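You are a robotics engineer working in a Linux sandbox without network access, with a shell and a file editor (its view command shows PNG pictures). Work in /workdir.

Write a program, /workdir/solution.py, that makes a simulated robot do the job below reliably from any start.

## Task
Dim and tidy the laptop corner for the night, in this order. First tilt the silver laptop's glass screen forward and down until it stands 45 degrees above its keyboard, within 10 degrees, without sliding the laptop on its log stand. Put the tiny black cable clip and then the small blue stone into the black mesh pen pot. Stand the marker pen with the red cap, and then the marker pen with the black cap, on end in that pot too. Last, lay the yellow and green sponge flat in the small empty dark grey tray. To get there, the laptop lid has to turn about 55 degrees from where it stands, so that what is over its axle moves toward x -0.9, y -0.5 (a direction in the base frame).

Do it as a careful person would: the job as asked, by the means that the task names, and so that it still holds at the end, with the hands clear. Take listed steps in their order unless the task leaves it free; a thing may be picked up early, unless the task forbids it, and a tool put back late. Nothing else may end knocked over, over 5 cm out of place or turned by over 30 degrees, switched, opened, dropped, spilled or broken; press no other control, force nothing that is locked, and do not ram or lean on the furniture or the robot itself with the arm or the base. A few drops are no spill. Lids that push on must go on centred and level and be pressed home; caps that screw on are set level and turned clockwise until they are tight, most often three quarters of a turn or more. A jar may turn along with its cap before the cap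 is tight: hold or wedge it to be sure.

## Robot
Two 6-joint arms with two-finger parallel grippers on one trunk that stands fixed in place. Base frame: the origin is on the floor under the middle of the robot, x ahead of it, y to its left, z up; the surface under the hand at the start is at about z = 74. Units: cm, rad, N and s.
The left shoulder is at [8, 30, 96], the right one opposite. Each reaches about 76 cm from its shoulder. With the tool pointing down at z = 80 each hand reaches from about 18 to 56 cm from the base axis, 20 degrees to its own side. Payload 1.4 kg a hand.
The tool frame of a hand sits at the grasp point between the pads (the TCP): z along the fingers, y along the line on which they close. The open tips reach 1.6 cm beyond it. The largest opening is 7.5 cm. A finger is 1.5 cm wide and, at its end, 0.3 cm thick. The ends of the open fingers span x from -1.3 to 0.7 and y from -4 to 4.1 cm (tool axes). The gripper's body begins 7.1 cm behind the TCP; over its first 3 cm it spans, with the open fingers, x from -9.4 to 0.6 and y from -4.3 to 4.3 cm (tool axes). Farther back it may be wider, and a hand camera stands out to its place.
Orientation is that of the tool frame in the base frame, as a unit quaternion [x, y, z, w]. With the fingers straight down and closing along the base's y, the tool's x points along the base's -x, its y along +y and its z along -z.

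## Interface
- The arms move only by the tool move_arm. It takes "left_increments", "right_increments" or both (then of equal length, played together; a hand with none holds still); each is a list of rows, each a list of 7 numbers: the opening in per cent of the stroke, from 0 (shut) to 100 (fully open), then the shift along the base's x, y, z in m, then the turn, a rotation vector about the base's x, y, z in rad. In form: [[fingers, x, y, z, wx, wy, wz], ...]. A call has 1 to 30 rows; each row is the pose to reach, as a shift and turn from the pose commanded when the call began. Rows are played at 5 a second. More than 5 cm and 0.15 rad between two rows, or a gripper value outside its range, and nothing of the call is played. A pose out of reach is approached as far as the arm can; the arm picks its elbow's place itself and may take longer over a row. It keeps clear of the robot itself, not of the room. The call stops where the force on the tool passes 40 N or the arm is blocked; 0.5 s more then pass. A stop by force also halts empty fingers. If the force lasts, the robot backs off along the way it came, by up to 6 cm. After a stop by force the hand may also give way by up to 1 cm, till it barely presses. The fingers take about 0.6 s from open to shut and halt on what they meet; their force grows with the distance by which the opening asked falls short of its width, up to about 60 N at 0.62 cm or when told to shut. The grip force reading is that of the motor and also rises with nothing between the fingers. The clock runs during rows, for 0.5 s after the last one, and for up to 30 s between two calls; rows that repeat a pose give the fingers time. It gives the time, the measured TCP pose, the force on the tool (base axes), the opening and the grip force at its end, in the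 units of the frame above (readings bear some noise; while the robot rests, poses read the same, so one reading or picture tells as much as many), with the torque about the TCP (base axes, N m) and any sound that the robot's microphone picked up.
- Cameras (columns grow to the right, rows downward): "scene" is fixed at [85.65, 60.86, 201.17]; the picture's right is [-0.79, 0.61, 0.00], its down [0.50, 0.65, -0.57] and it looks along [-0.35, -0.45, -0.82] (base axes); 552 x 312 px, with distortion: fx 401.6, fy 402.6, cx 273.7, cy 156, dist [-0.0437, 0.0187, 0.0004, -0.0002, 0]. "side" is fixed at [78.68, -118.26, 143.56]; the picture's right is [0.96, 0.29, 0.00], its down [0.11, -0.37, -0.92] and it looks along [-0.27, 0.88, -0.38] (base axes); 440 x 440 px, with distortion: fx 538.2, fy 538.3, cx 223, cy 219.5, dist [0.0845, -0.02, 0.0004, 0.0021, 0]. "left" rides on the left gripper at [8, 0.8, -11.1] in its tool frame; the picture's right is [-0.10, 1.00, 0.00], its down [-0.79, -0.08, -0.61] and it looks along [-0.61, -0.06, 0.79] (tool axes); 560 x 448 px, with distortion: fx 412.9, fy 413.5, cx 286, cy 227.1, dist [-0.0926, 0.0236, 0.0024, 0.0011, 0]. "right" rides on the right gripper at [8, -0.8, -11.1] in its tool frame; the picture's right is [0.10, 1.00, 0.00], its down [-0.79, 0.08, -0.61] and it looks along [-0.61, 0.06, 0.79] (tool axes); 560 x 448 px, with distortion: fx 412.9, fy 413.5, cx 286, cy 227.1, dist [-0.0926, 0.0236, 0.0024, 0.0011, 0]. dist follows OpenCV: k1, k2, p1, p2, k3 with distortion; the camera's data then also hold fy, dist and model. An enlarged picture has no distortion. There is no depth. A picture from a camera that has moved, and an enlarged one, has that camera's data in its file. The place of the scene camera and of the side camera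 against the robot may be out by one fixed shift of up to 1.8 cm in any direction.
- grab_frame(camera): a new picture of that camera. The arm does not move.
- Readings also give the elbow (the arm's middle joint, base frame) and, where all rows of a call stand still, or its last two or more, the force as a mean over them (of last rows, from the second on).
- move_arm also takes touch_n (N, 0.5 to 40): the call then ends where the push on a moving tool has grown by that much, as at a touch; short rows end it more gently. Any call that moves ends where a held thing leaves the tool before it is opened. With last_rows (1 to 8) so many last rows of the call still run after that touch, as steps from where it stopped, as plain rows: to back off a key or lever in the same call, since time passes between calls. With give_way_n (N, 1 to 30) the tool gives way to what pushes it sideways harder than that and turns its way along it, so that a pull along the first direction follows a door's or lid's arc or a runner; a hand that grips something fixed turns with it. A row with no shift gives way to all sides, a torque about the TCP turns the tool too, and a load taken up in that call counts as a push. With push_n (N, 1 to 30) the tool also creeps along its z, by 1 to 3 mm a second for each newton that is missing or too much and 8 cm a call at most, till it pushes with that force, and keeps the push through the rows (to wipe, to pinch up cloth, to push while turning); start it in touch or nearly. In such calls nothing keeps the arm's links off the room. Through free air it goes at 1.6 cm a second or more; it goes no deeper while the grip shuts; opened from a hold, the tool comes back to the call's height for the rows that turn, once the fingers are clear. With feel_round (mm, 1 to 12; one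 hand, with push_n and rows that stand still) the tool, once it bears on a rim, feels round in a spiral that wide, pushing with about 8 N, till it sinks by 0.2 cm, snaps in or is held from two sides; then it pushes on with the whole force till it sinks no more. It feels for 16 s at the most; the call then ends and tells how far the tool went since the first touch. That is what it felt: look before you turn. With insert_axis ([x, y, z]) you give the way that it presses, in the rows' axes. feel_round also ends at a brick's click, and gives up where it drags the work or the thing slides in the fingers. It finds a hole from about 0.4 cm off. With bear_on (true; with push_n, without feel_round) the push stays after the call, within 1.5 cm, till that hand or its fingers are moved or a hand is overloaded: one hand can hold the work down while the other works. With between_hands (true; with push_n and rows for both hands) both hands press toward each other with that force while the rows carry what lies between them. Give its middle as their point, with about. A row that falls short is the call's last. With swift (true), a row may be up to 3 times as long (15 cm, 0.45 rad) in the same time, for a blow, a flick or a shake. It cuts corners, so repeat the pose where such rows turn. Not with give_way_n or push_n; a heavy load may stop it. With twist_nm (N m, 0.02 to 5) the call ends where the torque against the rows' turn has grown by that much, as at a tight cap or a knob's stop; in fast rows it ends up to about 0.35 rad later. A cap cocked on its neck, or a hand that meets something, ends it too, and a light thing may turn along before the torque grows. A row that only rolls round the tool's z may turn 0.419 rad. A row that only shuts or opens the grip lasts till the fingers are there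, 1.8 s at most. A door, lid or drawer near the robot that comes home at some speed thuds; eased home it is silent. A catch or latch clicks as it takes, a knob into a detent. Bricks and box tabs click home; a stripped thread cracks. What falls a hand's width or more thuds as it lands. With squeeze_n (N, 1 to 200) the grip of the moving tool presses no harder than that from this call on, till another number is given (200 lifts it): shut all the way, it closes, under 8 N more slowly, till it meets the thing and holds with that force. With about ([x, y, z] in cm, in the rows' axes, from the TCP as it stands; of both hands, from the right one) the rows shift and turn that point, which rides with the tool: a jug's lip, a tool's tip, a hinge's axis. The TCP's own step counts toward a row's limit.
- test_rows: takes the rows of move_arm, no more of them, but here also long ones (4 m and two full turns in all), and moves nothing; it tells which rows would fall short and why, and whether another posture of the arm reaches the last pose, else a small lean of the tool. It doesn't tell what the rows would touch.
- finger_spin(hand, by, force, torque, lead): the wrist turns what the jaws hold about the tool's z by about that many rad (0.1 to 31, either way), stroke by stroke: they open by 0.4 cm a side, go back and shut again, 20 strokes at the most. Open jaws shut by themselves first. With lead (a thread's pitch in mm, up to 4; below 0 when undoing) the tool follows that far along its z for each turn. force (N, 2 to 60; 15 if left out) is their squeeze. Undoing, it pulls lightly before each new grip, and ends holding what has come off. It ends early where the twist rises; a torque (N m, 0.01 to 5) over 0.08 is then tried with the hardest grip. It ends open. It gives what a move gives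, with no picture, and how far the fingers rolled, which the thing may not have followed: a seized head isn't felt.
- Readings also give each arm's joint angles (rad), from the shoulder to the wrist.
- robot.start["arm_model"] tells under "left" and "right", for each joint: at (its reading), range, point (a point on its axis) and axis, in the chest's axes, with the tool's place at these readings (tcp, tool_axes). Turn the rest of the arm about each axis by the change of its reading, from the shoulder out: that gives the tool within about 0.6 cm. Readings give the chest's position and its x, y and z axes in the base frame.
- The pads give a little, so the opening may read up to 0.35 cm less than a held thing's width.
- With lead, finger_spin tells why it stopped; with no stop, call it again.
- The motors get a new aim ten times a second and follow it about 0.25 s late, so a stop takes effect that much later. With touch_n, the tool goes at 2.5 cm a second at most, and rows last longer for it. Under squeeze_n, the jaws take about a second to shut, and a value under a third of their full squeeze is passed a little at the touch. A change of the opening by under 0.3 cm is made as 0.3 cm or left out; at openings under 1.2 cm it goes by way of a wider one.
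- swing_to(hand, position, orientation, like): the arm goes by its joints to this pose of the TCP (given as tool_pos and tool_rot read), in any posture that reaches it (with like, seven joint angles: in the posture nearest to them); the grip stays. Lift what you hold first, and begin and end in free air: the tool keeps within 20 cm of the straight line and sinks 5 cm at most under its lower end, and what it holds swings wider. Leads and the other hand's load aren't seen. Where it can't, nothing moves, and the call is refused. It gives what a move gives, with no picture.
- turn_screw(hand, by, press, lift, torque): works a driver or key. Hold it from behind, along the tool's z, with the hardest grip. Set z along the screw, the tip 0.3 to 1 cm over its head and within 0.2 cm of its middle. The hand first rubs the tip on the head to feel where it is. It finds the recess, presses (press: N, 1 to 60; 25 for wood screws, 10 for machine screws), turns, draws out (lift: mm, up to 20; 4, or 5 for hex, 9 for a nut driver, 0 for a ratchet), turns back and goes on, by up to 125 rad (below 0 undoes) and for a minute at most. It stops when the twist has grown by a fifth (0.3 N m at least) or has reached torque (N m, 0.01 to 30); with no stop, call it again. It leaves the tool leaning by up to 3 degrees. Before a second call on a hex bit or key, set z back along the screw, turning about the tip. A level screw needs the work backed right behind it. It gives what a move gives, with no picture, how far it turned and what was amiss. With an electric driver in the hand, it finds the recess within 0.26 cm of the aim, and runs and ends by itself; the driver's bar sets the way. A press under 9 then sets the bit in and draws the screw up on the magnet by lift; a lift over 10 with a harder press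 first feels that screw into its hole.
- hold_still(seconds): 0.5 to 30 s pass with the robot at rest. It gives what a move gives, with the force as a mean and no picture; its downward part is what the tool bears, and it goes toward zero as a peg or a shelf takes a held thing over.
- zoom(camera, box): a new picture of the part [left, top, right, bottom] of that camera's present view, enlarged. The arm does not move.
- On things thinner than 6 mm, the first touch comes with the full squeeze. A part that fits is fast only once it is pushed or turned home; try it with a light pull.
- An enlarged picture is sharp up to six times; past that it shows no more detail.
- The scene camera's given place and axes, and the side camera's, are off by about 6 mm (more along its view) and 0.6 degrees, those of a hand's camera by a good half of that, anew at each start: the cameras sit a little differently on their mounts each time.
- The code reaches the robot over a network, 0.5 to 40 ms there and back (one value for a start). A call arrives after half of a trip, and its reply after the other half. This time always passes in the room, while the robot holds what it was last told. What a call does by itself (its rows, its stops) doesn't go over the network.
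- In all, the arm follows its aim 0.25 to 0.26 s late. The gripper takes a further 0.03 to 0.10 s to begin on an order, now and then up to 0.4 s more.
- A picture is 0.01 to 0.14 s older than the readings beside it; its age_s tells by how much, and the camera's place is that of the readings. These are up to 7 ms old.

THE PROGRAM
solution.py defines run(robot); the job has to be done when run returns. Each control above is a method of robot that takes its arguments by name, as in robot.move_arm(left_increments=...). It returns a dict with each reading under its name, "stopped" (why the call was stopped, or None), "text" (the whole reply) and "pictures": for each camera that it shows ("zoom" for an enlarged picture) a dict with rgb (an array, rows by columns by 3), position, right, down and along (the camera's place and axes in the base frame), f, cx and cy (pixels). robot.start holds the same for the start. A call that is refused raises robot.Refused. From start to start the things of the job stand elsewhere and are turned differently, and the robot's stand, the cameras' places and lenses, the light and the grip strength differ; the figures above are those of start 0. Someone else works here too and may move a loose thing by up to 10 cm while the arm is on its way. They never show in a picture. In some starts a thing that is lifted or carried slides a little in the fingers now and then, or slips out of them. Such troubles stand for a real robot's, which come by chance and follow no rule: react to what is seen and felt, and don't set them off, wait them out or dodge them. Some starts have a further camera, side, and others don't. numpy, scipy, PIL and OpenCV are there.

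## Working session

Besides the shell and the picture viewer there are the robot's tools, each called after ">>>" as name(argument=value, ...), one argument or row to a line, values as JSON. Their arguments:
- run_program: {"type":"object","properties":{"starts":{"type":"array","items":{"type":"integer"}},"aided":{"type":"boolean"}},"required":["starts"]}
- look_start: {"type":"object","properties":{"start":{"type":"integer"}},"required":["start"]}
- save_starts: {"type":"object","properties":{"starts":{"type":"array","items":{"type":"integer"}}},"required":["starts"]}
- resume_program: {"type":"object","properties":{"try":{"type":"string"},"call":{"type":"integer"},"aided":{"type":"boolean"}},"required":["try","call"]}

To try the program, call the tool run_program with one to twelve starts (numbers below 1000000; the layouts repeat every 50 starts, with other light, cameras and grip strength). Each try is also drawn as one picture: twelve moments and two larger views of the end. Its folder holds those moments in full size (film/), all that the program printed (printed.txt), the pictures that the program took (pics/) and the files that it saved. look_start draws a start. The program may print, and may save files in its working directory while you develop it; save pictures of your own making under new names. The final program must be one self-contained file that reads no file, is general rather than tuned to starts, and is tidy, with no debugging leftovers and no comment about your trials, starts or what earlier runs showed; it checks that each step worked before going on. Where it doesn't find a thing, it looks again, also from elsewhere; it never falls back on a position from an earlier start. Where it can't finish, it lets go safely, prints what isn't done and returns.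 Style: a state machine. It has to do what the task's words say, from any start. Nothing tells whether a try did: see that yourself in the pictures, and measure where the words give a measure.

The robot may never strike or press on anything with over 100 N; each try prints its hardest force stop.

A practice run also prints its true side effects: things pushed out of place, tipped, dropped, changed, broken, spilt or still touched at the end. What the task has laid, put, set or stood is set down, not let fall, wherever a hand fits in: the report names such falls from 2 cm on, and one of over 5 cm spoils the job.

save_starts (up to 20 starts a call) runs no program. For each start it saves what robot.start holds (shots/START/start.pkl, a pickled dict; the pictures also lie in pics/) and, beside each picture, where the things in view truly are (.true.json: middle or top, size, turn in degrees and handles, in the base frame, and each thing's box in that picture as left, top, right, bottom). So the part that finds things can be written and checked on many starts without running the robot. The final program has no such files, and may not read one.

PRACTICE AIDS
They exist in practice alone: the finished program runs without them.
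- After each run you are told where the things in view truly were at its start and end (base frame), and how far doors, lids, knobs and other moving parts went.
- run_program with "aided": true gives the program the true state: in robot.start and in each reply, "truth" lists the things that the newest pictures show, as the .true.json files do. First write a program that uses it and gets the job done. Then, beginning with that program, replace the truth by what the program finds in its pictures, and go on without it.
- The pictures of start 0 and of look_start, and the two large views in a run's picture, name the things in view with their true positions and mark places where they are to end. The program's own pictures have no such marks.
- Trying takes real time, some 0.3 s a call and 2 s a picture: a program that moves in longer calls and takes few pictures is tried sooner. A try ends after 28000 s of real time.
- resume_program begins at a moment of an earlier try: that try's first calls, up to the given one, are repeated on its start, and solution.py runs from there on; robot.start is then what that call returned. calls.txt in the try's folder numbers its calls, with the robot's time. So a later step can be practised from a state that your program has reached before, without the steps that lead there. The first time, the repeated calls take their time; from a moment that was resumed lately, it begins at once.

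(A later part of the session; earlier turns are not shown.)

```bash
cd /workdir && cat src/p5_plans.py
```

```text
# ------------------------------------------------------------------------------------ plans

CLUTTER_HEIGHT = 6.5                 # taken for whatever stands on the desk and is not known
AMPLE = 2.5                          # more clearance than this is no better
HOVER = 6.0
HOOK = (FINGER_EDGE, 0, -1.5)        # the point of the fingers that draws the lid


@dataclass
class Hold:
    """A thing in the hand: its pose in tool axes and, for a marker, which end is its foot."""
    kind: Kind
    pose: np.ndarray
    foot: int = 0
    width: float = 0.0

    def __post_init__(self):
        """The fingers centre what they grip, and square it up if it is long."""
        inside = (0, 0, self.kind.size[2] / 2)
        middle, side = apply(self.pose, inside), self.pose[:3, 1]
        if self.kind in (*MARKERS, SPONGE):
            self.pose = turn(*np.cross(side, (0, np.sign(side[1]), 0))) @ self.pose
        self.pose = placed(self.pose, middle * [1, 0, 1], inside)

    def parts(self):
        return [apply(self.pose, part.points) for part in self.kind.parts]

    def ends(self):
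        """A marker's foot and head in tool axes."""
        return apply(self.pose, [(end * MARKER_END, 0, MARKER_AXIS) for end in (self.foot, -self.foot)])

    def spheres(self):
        length, width, height = self.kind.size
        radius = min(width, height) / 2
        xs = np.linspace(radius - length / 2, length / 2 - radius, int(length / radius) - 1)
        points = list(product(xs, {radius - width / 2, width / 2 - radius}, (height / 2,)))
        return np.c_[apply(self.pose, points), np.full(len(points), radius)]


def find_held(view, tool, hold):
    """The hold of a marker as the other hand's camera shows it, or None. It may have turned between the fingers."""
    grip = np.array([apply(invert(hold.pose), (0, 0, 0))[0], 0, MARKER_AXIS])
    kind = replace(hold.kind, parts=tuple(replace(part, points=part.points - grip, colour=None) for part in hold.kind.parts))
    camera, view.camera = view.camera, invert(tool @ hold.pose @ shift(*grip)) @ view.camera
    leeway = np.array([0.7, 0.5, 0.7, 0.04, 0.1])
    fits = [refine(Thing(kind, (0, 0, 0, 0, pitch), "tone"), [view], (12, 7, 4), leeway) for pitch in np.arange(-7, 8) * 0.09]
    quality, best = max(((match(marker, [view]) - 0.1 * abs(marker.state[4]), marker) for marker in fits), key=lambda fit: fit[0])
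    view.camera = camera
    print("held", round(quality, 2), best.state)
    return replace(hold, pose=hold.pose @ shift(*grip) @ best.pose @ shift(*-grip)) if quality > 0.4 else None


def resting(kind, pose):
    return Thing(kind, (*pose[:2, 3], DESK, np.arctan2(pose[1, 0], pose[0, 0]), 0))


@dataclass
class Plan:
    """A pose for the tool, how good it is and how far the fingers are open there."""
    score: float
    pose: np.ndarray
    opening: float = 0.0
    hold: Hold = None
    way: np.ndarray = None           # for a marker, the places of its foot from the pot's middle


def best_of(plans):
    return max(filter(None, plans), key=lambda plan: plan.score, default=None)


def outside(excess):
    """The signed distance from a box, given by how much a point exceeds it along each axis."""
    return np.linalg.norm(np.maximum(excess, 0), axis=-1) + np.minimum(excess.max(axis=-1), 0)


class Room:
    """Everything that an arm and its load have to keep clear of."""

    def __init__(self, scene, arm, hold=None, ignore=()):
        self.arm, self.scene = arm, scene
        self.load = hold.spheres() if hold else np.zeros((0, 4))
        self.pot = scene.things.get(POT)
        boxes = [(shift(-5, 0, 76), (36, 100, 20))]
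        for kind, thing in scene.things.items():
            if kind is LID:
                level = shift(*thing.state[:3]) @ turn(z=thing.state[3])
                boxes.append((level @ shift(10.5, 0, -5.2), (24.5, LID_WIDTH + 1, 11)))
                if kind not in ignore:
                    boxes.append((thing.pose @ shift(x=LID_LENGTH / 2), (LID_LENGTH + 0.5, LID_WIDTH + 0.5, 1.4)))
            elif kind is not POT and kind not in ignore:
                boxes.append((thing.pose @ shift(z=kind.size[2] / 2), kind.size))
        self.boxes = np.array([invert(pose)[:3] for pose, _ in boxes])
        self.halves = np.array([size for _, size in boxes]) / 2
        other = next(other for other in scene.arms if other is not arm)
        fingers = [(*apply(other.tool(), (x, y * other.width, z)), radius)
                   for x, z, radius in ((-0.5, 0, 1.8), (-2.5, -4, 3.3)) for y in (-0.5, 0.5)]
        markers = [(*point + self.pot.state[:3], MARKER_RADIUS) for points in scene.standing.values() for point in points]
        self.spheres = np.r_[other.skin(other.joints, other.width)[-25:], fingers + markers]

    def distances(self, points):
        """How far each point is from the nearest thing, the desk's top aside."""
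        local = np.einsum("bij,pj->pbi", self.boxes[..., :3], points) + self.boxes[..., 3]
        distances = [outside(np.abs(local) - self.halves).min(axis=1),
                     outside(np.c_[self.scene.from_clutter(points), points[:, 2] - DESK - CLUTTER_HEIGHT]),
                     (np.linalg.norm(points[:, None] - self.spheres[:, :3], axis=2) - self.spheres[:, 3]).min(axis=1)]
        if self.pot:
            radius = np.linalg.norm(points[:, :2] - self.pot.state[:2], axis=1)
            wall = np.abs(radius - POT_RADIUS + POT_WALL / 2) - POT_WALL / 2
            distances.append(outside(np.c_[wall, points[:, 2] - DESK - POT_HEIGHT]))
        return np.min(distances, axis=0)

    def clearance(self, joints, width, landing=False):
        """The least gap round the arm and its load. On landing, load and fingertips may meet the desk."""
        skin = self.arm.skin(joints, width)
        hand = skin[:-7]
        column = np.linalg.norm(hand[:, :2] - self.arm.base[:2], axis=1) - hand[:, 3] - 5.0
        if not landing:
            skin = np.r_[skin, np.c_[apply(self.arm.tool(joints), self.load[:, :3]), self.load[:, 3]]]
        above = skin[:, 2] - skin[:, 3] - DESK + (skin[:, 3] < 1.3) * (AMPLE if landing else 0)
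        return min((self.distances(skin[:, :3]) - skin[:, 3]).min(), above.min(), column.min())

    def gap(self, poses, width, landing=False):
        """The least clearance in these poses, up to what is ample; below 0 if one is out of reach."""
        gap = AMPLE
        for pose in poses:
            joints = self.arm.solve(pose)
            if joints is None or gap < 0:
                return -99.0
            limit = np.minimum(joints - JOINT_LOW, JOINT_HIGH - joints).min()
            gap = min(gap, 30 * limit, self.clearance(joints, width, landing))
        return gap

    def route(self, goal, width):
        """A joint path to the goal that keeps clear of everything."""
        arm = self.arm

        def raised(joints, height):
            pose = arm.tool(joints)
            inward = -toward(joints[0])
            options = (arm.solve(shift(*(height * share * UP + back * inward)) @ pose)
                       for share in (1, 0.5) for back in (0, 4, 8))
            return next((option for option in options if option is not None), joints)

        def margin(path):
            steps = [arm.joints] + arm.subdivide(arm.joints, path, 2.5)
            gaps = np.array([self.clearance(joints, width) for joints in steps])
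            count = np.arange(len(steps))
            needed = np.minimum(np.minimum(gaps[0] + 0.5 * count, gaps[-1] + 0.5 * count[::-1]), AMPLE + 1)
            return (gaps - needed).min() + 0.4

        hubs = [arm.solve(placed(pointing(0, tilt), arm.base + (x, 0, 4))) for x, tilt in ((28, 0.3), (32, 0.9))]
        paths = [[goal]] + [[raised(arm.joints, height), *hub, raised(goal, height), goal]
                            for hub in ([], hubs[:1], hubs[1:]) for height in (4, 9, 15)]
        best = (-np.inf, None)
        for path in paths:
            best = max(best, (margin(path), path), key=lambda option: option[0])
            if best[0] >= 0:
                break
        if best[0] < -2.0:
            raise Setback("there is no clear way")
        return best[1]

    def distrust(self, pose):
        """What a pose loses by being like those that have failed."""
        steps = [difference(pose, failed) for failed in self.scene.failures]
        return sum(2 * np.exp(-np.linalg.norm(step[:3]) / 2 - np.linalg.norm(step[3:]) / 0.3) for step in steps)

    def bearing(self, point):
        return np.arctan2(*(point[:2] - self.arm.base[:2])[::-1])


def share_in_view(arm, pose, hidden, points):
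    """The share of these points that the camera would show in a pose of the tool."""
    return np.mean(sample(hidden, project(arm.lens, pose @ arm.camera_mount(), points), outside=1) == 0)


def viewpoints(room, thing, width, load=(), like=None):
    """Poses from which the hand's camera sees a thing well, the best first; if possible, turned like a given one."""
    arm, corners = room.arm, apply(thing.pose, thing.kind.points)
    hidden, mount, middle = hand_mask(arm, width, load), arm.camera_mount(), corners.mean(axis=0)
    turns = [(pointing(room.bearing(middle) + turned, tilt), 2 + abs(turned))
             for turned in (0, -0.5, 0.5, -1.0, 1.0) for tilt in (-0.15, 0.05, 0.25, 0.45)]
    plans = []
    for (pose, cost), distance, pixel in product(turns + ([] if like is None else [(like, 0)]), (23, 28, 34, 41),
                                                 ((286, 100), (286, 135), (130, 120), (440, 120))):
        ray = np.linalg.solve(arm.lens, (*pixel, 1))
        pose = placed(pose, middle, apply(mount, distance * ray / np.linalg.norm(ray)))
        shown = share_in_view(arm, pose, hidden, corners)
        if shown < 0.7 or room.gap([pose], width) < AMPLE:
            continue
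        sight = np.linspace(middle, apply(pose, mount[:3, 3]), 12)[1:7]
        blocked = thing.kind is not POT and room.distances(sight + [0, 0, 1.5]).min() < 1.5
        plans.append(Plan(20 * shown - 0.1 * distance - cost - abs(pixel[0] - 286) / 200 - 5 * blocked, pose))
    poses = []
    for plan in sorted(plans, key=lambda plan: -plan.score):
        if all(np.linalg.norm((plan.pose @ mount - pose @ mount)[:2, 3]) > 11 for pose in poses):
            poses.append(plan.pose)
    return poses


def watchpoints(room, tool, hold):
    """Poses from which a hand's camera sees, from the side, the other hand hold a marker over the pot."""
    arm, pot = room.arm, room.pot
    points = np.r_[pot.state[:3] + ring(5, 8, POT_HEIGHT), pot.state[:3] + ring(4, 4), np.linspace(*apply(tool, hold.ends()), 6)]
    hidden, mount = hand_mask(arm, STROKE), arm.camera_mount()
    middle, plans = pot.state[:3] + (POT_HEIGHT + 2) * UP, []
    for heading, tilt, distance, row in product(np.arange(-1.6, -0.1, 0.2), (0.2, 0.35, 0.5, 0.65), (27, 32, 38, 45), (150, 190)):
        ray = np.linalg.solve(arm.lens, (286, row, 1))
        pose = placed(pointing(heading, tilt), middle, apply(mount, distance * ray / np.linalg.norm(ray)))
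        shown = share_in_view(arm, pose, hidden, points)
        if shown < 0.85 or room.gap([pose, shift(z=3) @ pose, shift(y=-2) @ pose], STROKE) < AMPLE:
            continue
        eye = apply(pose, mount[:3, 3])
        blocked = np.mean((room.distances(np.linspace(points[:-1], eye, 16)[4:].reshape(-1, 3)) < 1).reshape(12, -1).any(axis=0))
        sight = (middle - eye) / distance
        sideways = abs(sight @ tool[:3, 1]) / np.linalg.norm(sight[:2])
        plans.append(Plan(10 * (shown - blocked) + 5 * sideways - 0.07 * distance - 4 * abs(sight[2] + 0.6), pose))
    return [plan.pose for plan in sorted(plans, key=lambda plan: -plan.score)]


def pinch(spot, heading, tilt, lean, tip_height, opening):
    """The pose whose fingers close on a spot, with their lowest corner this high above the desk."""
    pose = turn(z=heading) @ turn(x=lean) @ pointing(0, tilt)
    tips = DESK + tip_height + FINGER_EDGE * abs(np.sin(tilt)) + opening / 2 * abs(np.sin(lean))
    return placed(pose, spot, (0, 0, TIP - (spot[2] - tips) / -pose[2, 2]))


def grasps(room, thing):
    """The ways to take a thing from the desk."""
    kind, yaw = thing.kind, thing.state[3]
    if kind in MARKERS:
        ways = [((end * (MARKER_END - 1.9), 0, MARKER_AXIS), yaw + (end < 0) * np.pi, -end, 0.2 * (end < 0))
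                for end in (1, -1)]
        ways += [((0, 0, MARKER_AXIS), yaw + turned, 0, 0) for turned in (0, np.pi)]
        tip_height, openings = 0.1, (4.6, 3.5)
    elif kind is SPONGE:
        ways = [((x, 0, 2.3), yaw + turned, 0, 0.3 * abs(x)) for x in (0, -2, 2) for turned in (0, np.pi)]
        tip_height, openings = 1.6, (STROKE,)
    elif kind is STONE:
        ways = [((0, 0, 1.2), yaw + turned, 0, 0.8 * abs(np.sin(turned))) for turned in np.arange(12) * np.pi / 6]
        tip_height, openings = 0.3, (5.6, 4.8)
    else:
        ways = [((0, 0, 0.7), yaw + turned, 0, 0.5 * abs(np.sin(turned))) for turned in np.arange(4) * np.pi / 2]
        tip_height, openings = 0.15, (4.6, 3.8)
    plans = []
    for (spot, heading, foot, cost), tilt, lean, opening in product(
            ways, (-0.42, -0.28, -0.14, 0, 0.14, 0.28, 0.42, 0.6), (0,) if kind is SPONGE else (0, -0.2, 0.2), openings):
        pose = pinch(apply(thing.pose, spot), heading, tilt, lean, thing.state[2] - DESK + tip_height, opening)
        gap = room.gap([pose, shift(z=HOVER) @ pose], opening, landing=True)
        if gap > 0:
            cost += 0.3 * (openings[0] - opening) + 5 * abs(lean) + (0 if kind in MARKERS else 1.5 * abs(tilt))
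            cost += 0.2 * abs(wrapped(heading - room.bearing(thing.state)))
            cost += room.distrust(pose)
            plans.append(Plan(gap - cost, pose, opening, Hold(kind, invert(pose) @ thing.pose, foot, kind.size[1])))
    return sorted(plans, key=lambda plan: -plan.score)


def plan_lowering(room, hold):
    """The pose that holds a small thing as deep in the pot as the fingers can go and open. The far side
    is best: it leaves the near side of the floor to the markers."""
    rim, opening = np.r_[room.pot.state[:2], DESK + POT_HEIGHT], hold.width + 0.7
    options = product((0, -0.3, 0.3), (0.25, 0.4, 0.55, 0.7, 0.85), np.arange(0.5, 4.1, 0.5), (0, 0.6, 1.2, 1.8))
    best = None
    for score, turned, tilt, depth, far in sorted(((o[2] + 1.3 * o[3] - abs(o[0]), *o) for o in options), reverse=True):
        if best and best.score > score + 8:
            break
        heading = room.bearing(rim) + turned
        pose = placed(pointing(heading, tilt), rim - depth * UP + far * toward(heading), (0, 0, TIP))
        gap = room.gap([pose, shift(z=depth + 3) @ pose], opening)
        if gap > 0.3:
            best = best_of((best, Plan(score + 10 * min(gap, 0.8) - room.distrust(pose), pose, opening)))
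    return best


def floor_room(scene, spots):
    """How much room a marker's foot has at these spots of the pot's floor."""
    taken = [(*spot, 1.6 if kind is STONE else 1.2) for kind, spot in scene.lying.items()]
    taken = np.array(taken + [(*spot, 0.6) for spot in scene.blocked] + [(99, 99, 0)])
    return (np.linalg.norm(spots[:, None, :2] - taken[:, :2], axis=2) - taken[:, 2]).min(axis=1) - MARKER_RADIUS


def way_in(spot, entry):
    """The places, from the pot's middle, through which a marker's foot goes from over the rim to the floor."""
    middle = entry * [0.5, 0.5, 1]
    return np.array([middle + 3 * UP, middle + 0.6 * UP, middle - 1.3 * UP, (entry + spot) / 2 + 1.2 * UP,
                     spot + 3.2 * UP, spot + 1.3 * UP, spot])


def stances(scene, bearing):
    """The ways in which a marker may go into the pot, as (score, spot on the floor, point at the rim's
    level). A marker that is let go leans right across the pot, so the first leaves room beside that line."""
    spots = np.r_[ring(2.95, 24, POT_FLOOR), ring(1.4, 6, POT_FLOOR)]
    entries = np.r_[ring(2.1, 12, POT_HEIGHT), ring(1.1, 6, POT_HEIGHT)]
    free = np.minimum(floor_room(scene, spots), 1.3) - 0.3 * (np.linalg.norm(spots[:, :2], axis=1) < 2)
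    found = []
    for (spot, room), entry in product(zip(spots, free), entries):
        lean, outward = entry - spot, spot[:2] / np.linalg.norm(spot[:2])
        if np.linalg.norm(lean[:2]) > 3.6:
            continue
        if scene.standing:
            swept = (way_in(spot, entry)[2:, None] + np.linspace(0, 1.4, 12)[:, None] * lean).reshape(-1, 1, 3)
            spare = np.linalg.norm(swept - np.vstack(list(scene.standing.values())), axis=2).min() - 2 * MARKER_RADIUS
            score = 3 * min(spare, 0.8)
        else:
            beside = np.abs(spots[:, :2] @ (outward[1], -outward[0])) - 2 * MARKER_RADIUS + 0.5
            askew = np.linalg.norm(lean[:2] + 2.5 * outward)
            score = 2 * np.minimum(free, beside).max() - 0.4 * askew - max(outward @ toward(bearing)[:2], 0)
        found.append((3 * room + score, spot, entry))
    return sorted(found, key=lambda stance: -stance[0])


def plan_standing(scene, room, hold):
    """The poses that stand a marker on a free spot of the pot's floor."""
    middle, opening = room.pot.state[:3], hold.width + 1.6
    foot, head = hold.ends()
    axis, bearing = (head - foot) / np.linalg.norm(head - foot), room.bearing(middle)
    options = [(score - 0.5 * abs(turned), spot, entry, turned) for score, spot, entry in stances(scene, bearing)[:80]
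               for turned in (0, -0.35, 0.35, -0.7, 0.7)]
    best = None
    for score, spot, entry, turned in sorted(options, key=lambda option: -option[0]):
        if best and best.score > score + 1.6:
            break
        pose = pointing(bearing + turned, np.arctan2(-axis[0], -axis[2]))
        pose = turn(*np.cross(pose[:3, :3] @ axis, (entry - spot) / np.linalg.norm(entry - spot))) @ pose
        way = way_in(spot, entry)
        poses = [placed(pose, middle + place, foot) for place in way[[-1, 0, 2, 4]]]
        gap = room.gap(poses[:1], opening, landing=True)
        if gap > 0.25 and room.gap(poses[1:], opening, landing=True) > 0.25:
            score += 2 * min(gap, 1.0) - room.distrust(poses[0])
            best = best_of((best, Plan(score, poses[0], opening, way=way)))
    return best


def plan_laying(room, hold, tray):
    """The pose that lays the sponge in the tray. Where the arm must lean to reach it, the near edge lands first."""
    near = np.sign(apply(invert(tray.pose), room.arm.base)[1])
    edge = near * SPONGE.size[1] / 2
    plans = []
    for turned, lean, along in product((0, np.pi), (0, 0.1, 0.2, 0.3, 0.4), (0, -0.7, 0.7)):
        rest = shift(along, edge - 0.6 * near * lean, TRAY_FLOOR) @ turn(x=-near * lean) @ shift(y=-edge) @ turn(z=turned)
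        pose = tray.pose @ rest @ invert(hold.pose)
        gap = room.gap([pose, shift(z=HOVER) @ pose], STROKE, landing=True)
        if gap > 0.3:
            plans.append(Plan(min(gap, 1.5) - 6 * lean - 0.7 * abs(along) - room.distrust(pose), pose, STROKE))
    return best_of(plans)


def plan_placing(scene, arm, hold):
    """The pose that takes a held thing to where it belongs, or None."""
    if hold.kind is SPONGE:
        return plan_laying(Room(scene, arm, hold, (SPONGE, TRAY)), hold, scene.things[TRAY])
    room = Room(scene, arm, hold, (hold.kind,))
    if hold.kind in MARKERS:
        return plan_standing(scene, room, hold) if hold.foot else None
    return plan_lowering(room, hold)


def plan_grasp(scene, arm, thing):
    """The best way to take a thing, and whether the thing can then be placed without taking it anew."""
    in_tray = scene.things[TRAY].covers(thing.state[:3], 0)
    options = grasps(Room(scene, arm, ignore=(thing.kind, TRAY if in_tray else None)), thing)
    if thing.kind in (CLIP, STONE) or not options:
        return next(iter(options), None), True
    firsts = {}
    for option in options:
        firsts.setdefault(tuple(np.round(option.hold.pose[[0, 0, 2], [3, 0, 0]] * [0.5, 1, 10])), option)
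    pairs = ((option, plan_placing(scene, arm, option.hold)) for option in firsts.values())
    direct = best_of(islice((replace(option, score=option.score + placing.score) for option, placing in pairs if placing), 5))
    return (direct, True) if direct else (options[0], False)


def plan_setting_down(room, hold, count=12):
    """Poses that put a held thing back on a bare part of the desk, lying as it lay before."""
    plans = []
    for x, y, yaw in product(np.arange(29, 48, 3), np.arange(-45, -10, 3), np.arange(8) * np.pi / 4):
        rest = shift(x, y, DESK + 0.1) @ turn(z=yaw)
        pose = rest @ invert(hold.pose)
        spheres = hold.spheres()
        free = (room.distances(apply(pose, spheres[:, :3])) - spheres[:, 3]).min()
        if free > 1.5:
            plans.append(Plan(min(free, 4.0) - 0.05 * np.hypot(x - 36, y + 28), pose, hold.width + 1.6))
    plans.sort(key=lambda plan: -plan.score)
    reachable = (plan for plan in plans if room.gap([plan.pose, shift(z=HOVER) @ plan.pose], plan.opening, True) > 1)
    return list(islice(reachable, count))


def plan_tilting(room, lid, angle):
    """Poses in which a finger's straight edge hooks over the lid's top edge and draws it to an angle."""
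    plans = []
    for along, turned, tilt in product((0, -5), (0, -0.15, -0.3), np.arange(0.5, 1.2, 0.1)):
        poses = []
        for share in np.linspace(0, 1, 14):
            now = (lid.state[4] + 3 * DEG) * (1 - share) + angle * share
            edge = apply(thing_pose(np.r_[lid.state[:4], now]), (LID_LENGTH, along, 0.3))
            pose = pointing(lid.state[3] + np.pi + turned, tilt * (1 - share) + 0.8 * share)
            poses.append(placed(pose, edge, HOOK))
        poses = [shift(z=4.5) @ poses[0], *poses, shift(z=5) @ poses[-1]]
        if room.gap(poses, 0) >= AMPLE:
            plans.append((tilt + 0.02 * abs(along) + 0.3 * abs(turned), poses))
    return min(plans, key=lambda plan: plan[0], default=(0, None))[1]
```

```bash
cd /workdir && cat src/p6_job.py
```

```text
# -------------------------------------------------------------------------------------- job

def stance(x, y, z, heading, tilt):
    return shift(x, y, z) @ pointing(heading, tilt)


def down_to(pose, *heights):
    return [shift(z=height) @ pose for height in (*heights, 0)]


DESK_VIEWS = [stance(*values) for values in (
    (40, -28, 96, 0, 0.4), (40, -24, 100, 1.2, 0.4), (32, -44, 98, 0.8, -0.1), (26, -42, 95, 0.7, 0.3),
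    (24, -30, 97, 0.2, 0), (22, -10, 98, 0.3, 0), (30, -22, 100, -0.7, 0.1), (32, -26, 100, -1.1, 0.3))]
FURTHER_DESK_VIEWS = [stance(*values) for values in (
    (46, -42, 96, -0.5, 0.2), (50, -30, 97, 0.3, 0.1), (46, -16, 98, 0.9, 0.1), (32, -8, 96, 1.0, 0.1),
    (26, -20, 94, 0.4, -0.3), (28, -44, 95, -0.8, -0.2))]
LID_VIEWS = {"right": [stance(28, -22, 106, 0.8, 1.1), stance(28, -10, 98, 0.9, 1.2), stance(32, -16, 98, 0.8, 1.2)],
             "left": [stance(32, 32, 98, 0, 1.0), stance(24, 26, 106, 0.4, 0.9), stance(32, 20, 98, 0.4, 1.1)]}
REST = {"right": stance(28, -36, 98, 0, 0.2), "left": stance(24, 48, 98, 0.7, 0.2)}

LID_GOAL, LID_TOLERANCE = 45 * DEG, 6 * DEG
SQUEEZE = {CLIP: 15, STONE: 25, RED_MARKER: 25, BLACK_MARKER: 25, SPONGE: 2}
GRIP_WIDTH = {CLIP: (1.0, 3.0), STONE: (1.8, 3.8), RED_MARKER: (1.2, 2.3), BLACK_MARKER: (1.2, 2.3), SPONGE: (2.0, 7.0)}
STEPS = {LID: "tilt the laptop's screen to 45 degrees", CLIP: "put the cable clip into the pot",
         STONE: "put the blue stone into the pot", RED_MARKER: "stand the marker with the red cap in the pot",
         BLACK_MARKER: "stand the marker with the black cap in the pot", SPONGE: "lay the sponge in the tray"}
MOST_SETBACKS, MOST_STATES, MOST_PROBES = 8, 70, 5       # for each step
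MOST_TIME = 1090.0


class State(Enum):
    SURVEY = auto()
    FIND_LID = auto()
    TILT_LID = auto()
    CHECK_LID = auto()
    SEARCH = auto()
    APPROACH = auto()
    GRASP = auto()
    AIM = auto()
    PUT_IN = auto()
    OFFER = auto()
    STAND = auto()
    LAY = auto()
    SET_DOWN = auto()
    CHECK_POT = auto()
    CHECK_TRAY = auto()
    RECOVER = auto()
    FINISH = auto()
    DONE = auto()


class Job:
    """The state machine. Each state is a method of the same name that returns the next state."""

    def __init__(self, robot):
        self.robot = robot
        self.right, self.left = Arm(robot, "right"), Arm(robot, "left")
        self.scene = Scene([self.right, self.left])
        self.todo = list(STEPS)
        self.plan = None
        self.hold = None
        self.feet = {}                   # the end that each marker in the pot stands on
        self.lost = set()                # the things that have to be searched for
        self.released = False            # whether the thing was last seen in or over its place ...
        self.gone = False                # ... and has since been looked for all over the desk in vain
        self.watching = False            # whether the left hand has come to look at the pot
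        self.setbacks = self.states = 0

    def run(self):
        state = State.SURVEY
        while state is not State.DONE:
            self.states += 1
            try:
                state = getattr(self, state.name.lower())()
            except (Setback, self.robot.Refused) as trouble:
                print(f"Setback in {state.name}: {trouble}")
                self.setbacks += 1
                state = State.DONE if state is State.FINISH else State.RECOVER
            spent = self.setbacks > MOST_SETBACKS or self.states > MOST_STATES or self.right.time > MOST_TIME
            if spent and state is not State.DONE:
                state = State.FINISH
        for kind in self.todo:
            print(f"Not done: {STEPS[kind]}.")

    # Helpers

    @property
    def kind(self):
        return self.todo[0]

    @property
    def target(self):
        return TRAY if self.kind is SPONGE else POT

    @property
    def load(self):
        return self.hold.parts() if self.hold else ()

    def step_done(self):
        print(f"Done: {STEPS[self.todo.pop(0)]}.")
        self.released = self.gone = False
        self.lost.clear()
        self.setbacks = self.states = 0
        return State.APPROACH if self.todo else State.FINISH

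    def lose(self, kind):
        self.lost.add(kind)
        return Setback(f"the {kind.name} is not where it was")

    def room(self, arm, *ignore):
        return Room(self.scene, arm, self.hold if arm is self.right else None, ignore)

    def go(self, arm, pose, *ignore):
        goal = arm.solve(pose)
        if goal is None:
            raise Setback("a pose is out of reach")
        arm.follow(self.room(arm, *ignore).route(goal, max(arm.width, arm.opening)))

    def look(self, arm):
        picture = self.robot.grab_frame(camera=arm.side)["pictures"][arm.side]
        return View(arm, picture, self.load if arm is self.right else ())

    def tour(self, arm, poses):
        """Pictures from those of the poses that are clear, one after the other."""
        for pose in poses:
            if self.room(arm).gap([pose], arm.width) > 1.5:
                self.go(arm, pose)
                yield self.look(arm)

    def sight(self, kind):
        """Takes a picture, brings the scene up to date with it and returns a thing as it lies from the hand."""
        view = self.look(self.right)
        sighting = self.scene.observe(view).get(kind)
        if sighting:
            view.play[:] = 0
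            view.reset()
            fit(sighting, [view], NEARBY)
        return sighting

    def inspect(self, kind):
        """Two pictures of the pot or the tray from different sides."""
        self.right.opening = STROKE
        poses = viewpoints(self.room(self.right, kind if kind is TRAY else None), self.scene.things[kind], STROKE)
        views = list(self.tour(self.right, poses[:2]))
        if not views:
            raise Setback(f"the {kind.name} can't be looked at")
        return views

    def watch(self):
        """Takes the pot's place and the held marker's pose from the left hand's camera."""
        arm, scene, tool = self.left, self.scene, self.right.tool()
        if not self.watching:
            poses = watchpoints(self.room(arm), tool, self.hold)
            if not poses:
                raise Setback("the left hand has no view of the pot")
            arm.opening = STROKE
            self.go(arm, poses[3 * self.setbacks % len(poses)])
        view = self.look(arm)
        if not self.watching:
            self.watching = True
            scene.align(view)
            view.play[:] = 0
            view.reset()
        for part in hand_parts(self.right.width):
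            view.hide(apply(tool, part))
        pot = scene.things[POT].copy()
        quality = fit_rim(pot, [view], 3.0)
        print("pot", round(quality, 2), pot.state[:3] - scene.things[POT].state[:3], end=" ")
        hold = find_held(view, tool, self.hold)
        if hold is None or quality < 0.7 * SURE:
            raise Setback("the left camera does not show the marker over the pot")
        self.hold, scene.things[POT] = hold, pot

    def park(self):
        if self.watching:
            self.go(self.left, REST["left"])
            self.watching = False

    def foot_at(self, place):
        """The planned pose with the held marker's foot at a place, which is given from the pot's middle."""
        return placed(self.plan.pose, self.scene.things[POT].state[:3] + place, self.hold.ends()[0])

    def let_go(self, opening, retreat):
        """Opens the fingers where they are and withdraws them by this vector."""
        self.right.grip(opening)
        self.hold = None
        self.right.slide(shift(*retreat) @ self.right.tool(), pace=1.5)

    # The lid

    def survey(self):
        self.left.opening = 0
        self.left.slide(placed(self.left.tool(), np.array([26, self.left.tool()[1, 3], 95])))
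        self.scene.survey(list(self.tour(self.right, DESK_VIEWS)))
        return State.FIND_LID

    def find_lid(self):
        for arm in (self.right, self.left):
            arm.opening = 0
            sightings = (self.scene.find_lid(view) for view in self.tour(arm, LID_VIEWS[arm.side]))
            if not list(islice(filter(None, sightings), 2)):
                raise Setback(f"the {arm.side} camera does not show the laptop's screen")
        return State.TILT_LID

    def tilt_lid(self):
        arm, lid = self.left, self.scene.things[LID]
        poses = plan_tilting(self.room(arm, LID), lid, LID_GOAL - DEG)
        if poses is None:
            raise Setback("the lid is out of reach")
        self.go(arm, poses[0])
        arm.slide(poses[0], within=0.7)
        if arm.lower(poses[1], within=0.7) > 1.5:
            raise Setback("the fingers did not get behind the lid")
        try:
            arm.follow([arm.solve(pose) for pose in poses[2:-1]], pace=1.0)
        finally:
            edge = apply(arm.tool(), HOOK) - lid.state[:3]
            self.scene.things[LID] = Thing(LID, np.r_[lid.state[:4], np.arctan2(edge[2], edge @ toward(lid.state[3]))])
        arm.slide(poses[-1])
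        self.go(arm, REST["left"])
        return State.CHECK_LID

    def check_lid(self):
        angles = (self.scene.measure_lid(view) for view in self.tour(self.right, LID_VIEWS["right"][::-1]))
        angle = next(filter(None, angles), None)
        if angle is None:
            raise Setback("the laptop's screen does not show")
        print(f"The screen stands at {angle / DEG:.0f} degrees.")
        if angle > LID_GOAL + LID_TOLERANCE:
            raise Setback("the lid is not yet far enough down")
        return self.step_done() if angle > LID_GOAL - 10 * DEG else State.FINISH

    # Taking a thing

    def search(self):
        """Looks over the desk, near the hand first, till it has found what is lost."""
        arm, scene, views = self.right, self.scene, []
        self.lost |= {POT, TRAY, POT if self.hold else self.kind} - scene.things.keys()
        if not self.hold:
            arm.opening = STROKE
        hidden = hand_mask(arm, arm.opening, self.load)
        near = np.r_[ring(4, 6, DESK), ring(10, 12, DESK)] + arm.tool()[:3, 3] * [1, 1, 0]
        poses = sorted(DESK_VIEWS, key=lambda pose: -share_in_view(arm, pose, hidden, near))
        for view in self.tour(arm, poses + FURTHER_DESK_VIEWS):
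            scene.observe(view)
            views.append(view)
            if len(views) % 2 == 0:
                self.lost = scene.renew(self.lost, views)
                if not self.lost:
                    return State.AIM if self.hold else State.APPROACH
        if self.lost == {self.kind} and self.released and self.target is POT:
            self.gone = True
            return State.CHECK_POT
        self.setbacks += 3
        raise Setback("not to be found: " + ", ".join(kind.name for kind in self.lost))

    def approach(self):
        arm, kind = self.right, self.kind
        if not {kind, POT, TRAY} <= self.scene.things.keys():
            return State.SEARCH
        thing = self.scene.things[kind].copy()
        plan = self.plan = plan_grasp(self.scene, arm, thing)[0]
        if plan is None:
            self.lost.add(kind)
            raise Setback(f"there is no way to take the {kind.name}")
        arm.opening = plan.opening
        grip = invert(thing.pose) @ plan.pose
        for pose in (*viewpoints(self.room(arm, kind), thing, plan.opening, like=plan.pose)[:1], None):
            self.go(arm, shift(z=HOVER) @ plan.pose if pose is None else pose)
            sighting = self.sight(kind)
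            if sighting is None:
                self.scene.failures.append(plan.pose)
                raise self.lose(kind)
            if sighting.distance(thing) > 1.2:
                return State.APPROACH
            sighting.state[2] = thing.state[2]
            if kind is STONE:
                sighting.state[3] = thing.state[3]
            plan.pose = sighting.pose @ grip
        return State.GRASP

    def grasp(self):
        arm, plan, kind = self.right, self.plan, self.kind
        if arm.descend(down_to(plan.pose, 4.0, 2.2)) > 0.8:
            self.scene.failures.append(plan.pose)
            raise Setback(f"the fingers did not get round the {kind.name}")
        missed = invert(arm.tool()) @ plan.pose
        arm.grip(0, squeeze_n=SQUEEZE[kind])
        narrowest, widest = GRIP_WIDTH[kind]
        if not narrowest < arm.width < widest:
            arm.grip(plan.opening)
            raise Setback(f"the fingers missed the {kind.name}")
        self.hold = Hold(kind, missed @ plan.hold.pose, plan.hold.foot, arm.width)
        self.released = False
        del self.scene.things[kind]
        arm.slide(shift(z=HOVER) @ plan.pose, pace=1.5)
        return State.AIM

    # Placing it

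    def aim(self):
        """Makes sure where the pot or the tray is."""
        arm, target = self.right, self.scene.things[self.target]
        plan = plan_placing(self.scene, arm, self.hold)
        if plan is None:
            return State.SET_DOWN
        like = plan.pose if self.kind is SPONGE else None
        poses = viewpoints(self.room(arm, self.target if like is not None else None), target, arm.width, self.load, like)
        for pose in poses[:2]:
            self.go(arm, pose)
            sighting = self.sight(self.target)
            if sighting:
                self.scene.things[self.target] = resting(self.target, sighting.pose)
                return State.LAY if self.kind is SPONGE else State.OFFER if self.kind in MARKERS else State.PUT_IN
        raise self.lose(self.target)

    def put_in(self):
        arm, pot = self.right, self.scene.things[POT].copy()
        plan = plan_placing(self.scene, arm, self.hold)
        if plan is None:
            return State.SET_DOWN
        above = (DESK + POT_HEIGHT + 3 - apply(plan.pose, (0, 0, TIP))[2]) * UP
        self.go(arm, shift(*above) @ plan.pose)
        self.released = True
        sighting = self.sight(POT)
        if sighting is None and self.setbacks == 0 or sighting and sighting.distance(pot) > 1.5:
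            raise Setback("the pot does not show under the hand")
        pose = shift(*((sighting or pot).state - pot.state)[:2]) @ plan.pose
        if arm.descend(down_to(pose, above[2] - 1.3, above[2] - 2.6), within=0.5) >= 1.0 or arm.width < self.hold.width - 0.6:
            self.scene.failures.append(pose)
            raise Setback(f"the {self.kind.name} did not get into the pot")
        self.let_go(plan.opening, above)
        arm.grip(0)
        if arm.width > 0.5:
            self.hold = replace(self.plan.hold, width=arm.width)
            raise Setback(f"the {self.kind.name} stayed in the fingers")
        return State.CHECK_POT

    def offer(self):
        """Holds the marker over the pot, till the left camera shows it there as planned."""
        plan = self.plan = plan_placing(self.scene, self.right, self.hold)
        if plan is None:
            return State.SET_DOWN
        planned = self.foot_at(plan.way[0])
        self.go(self.right, planned)
        self.released = True
        self.watch()
        return State.STAND if np.linalg.norm(difference(planned, self.foot_at(plan.way[0]))) < 1.0 else State.OFFER

    def stand(self):
        arm, scene, plan = self.right, self.scene, self.plan
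        way = [self.foot_at(place) for place in plan.way]
        arm.slide(shift(z=1.2) @ way[1])
        arm.descend(way[1:], within=0.9)
        short = (arm.tool() - way[-1])[2, 3]
        print("short", round(short, 2), "spot", plan.way[-1], "score", round(plan.score, 1))
        if short > 3.2 or short > 1.0 and len(scene.blocked) < MOST_PROBES:
            arm.slide(way[0], pace=2.0)
            if short > 3.2:
                scene.failures.append(plan.pose)
                raise Setback(f"the {self.kind.name} did not get into the pot")
            scene.blocked.append(plan.way[-1, :2])
            return State.OFFER
        self.feet[self.kind] = self.hold.foot
        ends = apply(arm.tool(), self.hold.ends())
        scene.standing[self.kind] = np.linspace(*ends, 18) - scene.things[POT].state[:3]
        scene.blocked.clear()
        self.let_go(plan.opening, (ends[1] - ends[0]) * 0.45)
        self.park()
        return State.CHECK_POT

    def lay(self):
        arm = self.right
        plan = plan_placing(self.scene, arm, self.hold)
        if plan is None:
            return State.SET_DOWN
        self.go(arm, shift(z=HOVER) @ plan.pose, TRAY)
        if arm.descend(down_to(plan.pose, 4.4, 3.0, 1.7), within=0.3) > 0.7:
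            raise Setback("the sponge did not get into the tray")
        self.let_go(plan.opening, HOVER * UP)
        return State.CHECK_TRAY

    def set_down(self):
        """Puts the held thing on a bare part of the desk, where it can be taken in a better way."""
        arm, hold = self.right, self.hold
        self.park()
        plans = plan_setting_down(self.room(arm), hold)
        if not plans:
            raise Setback("there is no bare place on the desk")
        rests = [(plan, resting(hold.kind, plan.pose @ hold.pose)) for plan in plans]
        handy = (rest for rest in rests if plan_grasp(self.scene, arm, rest[1])[1])
        plan, thing = next(handy, rests[0])
        self.go(arm, shift(z=HOVER) @ plan.pose)
        arm.descend(down_to(plan.pose, 3.5, 1.5), within=0.3)
        self.let_go(plan.opening, HOVER * UP)
        self.scene.things[hold.kind] = thing
        return State.APPROACH

    # Checks

    def check_pot(self):
        scene, kind, views = self.scene, self.kind, self.inspect(POT)
        pot = scene.things[POT].copy()
        if fit(pot, views, NEARBY) < 0.8 * SURE:
            raise self.lose(POT)
        scene.things[POT] = pot.copy()
        if kind in MARKERS:
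            for marker, foot in self.feet.items():
                quality, points = search_standing(marker, foot, views, pot)
                print("standing", marker.name, round(quality, 2), points[[0, -1]] - pot.state[:3])
                if quality > 0.45:
                    scene.standing[marker] = points - pot.state[:3]
                    for view in views:
                        view.hide((points[:, None] + disc(0.6, 0, 0)).reshape(-1, 3))
            inside = kind in self.feet and quality > 0.45
        else:
            scene.lying = search_pot_floor(views, pot, kind is STONE)
            print("lying", {k.name: v for k, v in scene.lying.items()})
            inside = kind in scene.lying
        for view in views:
            view.hide(apply(pot.pose, POT.points))
        if not (inside and kind in MARKERS) and scene.find(kind, views):
            raise Setback(f"the {kind.name} lies beside the pot")
        return self.step_done() if inside or self.gone else State.SEARCH

    def check_tray(self):
        views, tray = self.inspect(TRAY), self.scene.things[TRAY].copy()
        seeds = [Thing(SPONGE, np.r_[apply(tray.pose, (x, y, TRAY_FLOOR)), tray.state[3:]], "no sponge")
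                 for x, y in product((0, -1.5, 1.5), repeat=2)]
        quality, sponge = max(((fit(seed, views, NEARBY), seed) for seed in seeds), key=lambda find: find[0])
        if quality < 0.7 * SURE:
            raise Setback("the sponge does not show in the tray")
        for view in views:
            view.hide(apply(sponge.pose, SPONGE.points))
        refine(tray, views, (12, 7, 4), NEARBY)
        corners = apply(invert(tray.pose) @ sponge.pose, SPONGE.points)[:, :2]
        print("sponge", round(quality, 2), np.abs(corners).max(axis=0), tray.state - self.scene.things[TRAY].state)
        self.seen = sponge
        if np.all(np.abs(corners) < np.array(TRAY_INSIDE) / 2 + 0.35):
            return self.step_done()
        sponge.state[2] += 0.5
        self.scene.things[SPONGE] = sponge
        self.setbacks += 1
        return State.APPROACH

    # Setbacks and the end

    def recover(self):
        """Lifts the hands clear and takes stock."""
        for arm in (self.left, self.right):
            if self.room(arm).clearance(arm.joints, arm.width) < 1.0:
                arm.slide(shift(z=HOVER) @ arm.tool(), pace=2.0)
        self.park()
        if self.kind is LID:
            if LID not in self.scene.things or self.scene.things[LID].state[4] > 80 * DEG:
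                return State.FIND_LID
            self.go(self.left, REST["left"])
            return State.TILT_LID if self.scene.things[LID].state[4] > LID_GOAL + LID_TOLERANCE else State.CHECK_LID
        if self.hold:
            self.right.grip(0, squeeze_n=SQUEEZE[self.kind])
            if self.right.width < GRIP_WIDTH[self.kind][0]:
                self.hold = None
        if self.lost or not (self.hold or self.kind in self.scene.things):
            return State.SEARCH
        return State.AIM if self.hold else State.APPROACH

    def finish(self):
        if self.hold:
            self.set_down()
        for arm in (self.right, self.left):
            self.go(arm, REST[arm.side])
        return State.DONE


def run(robot):
    Job(robot).run()
```

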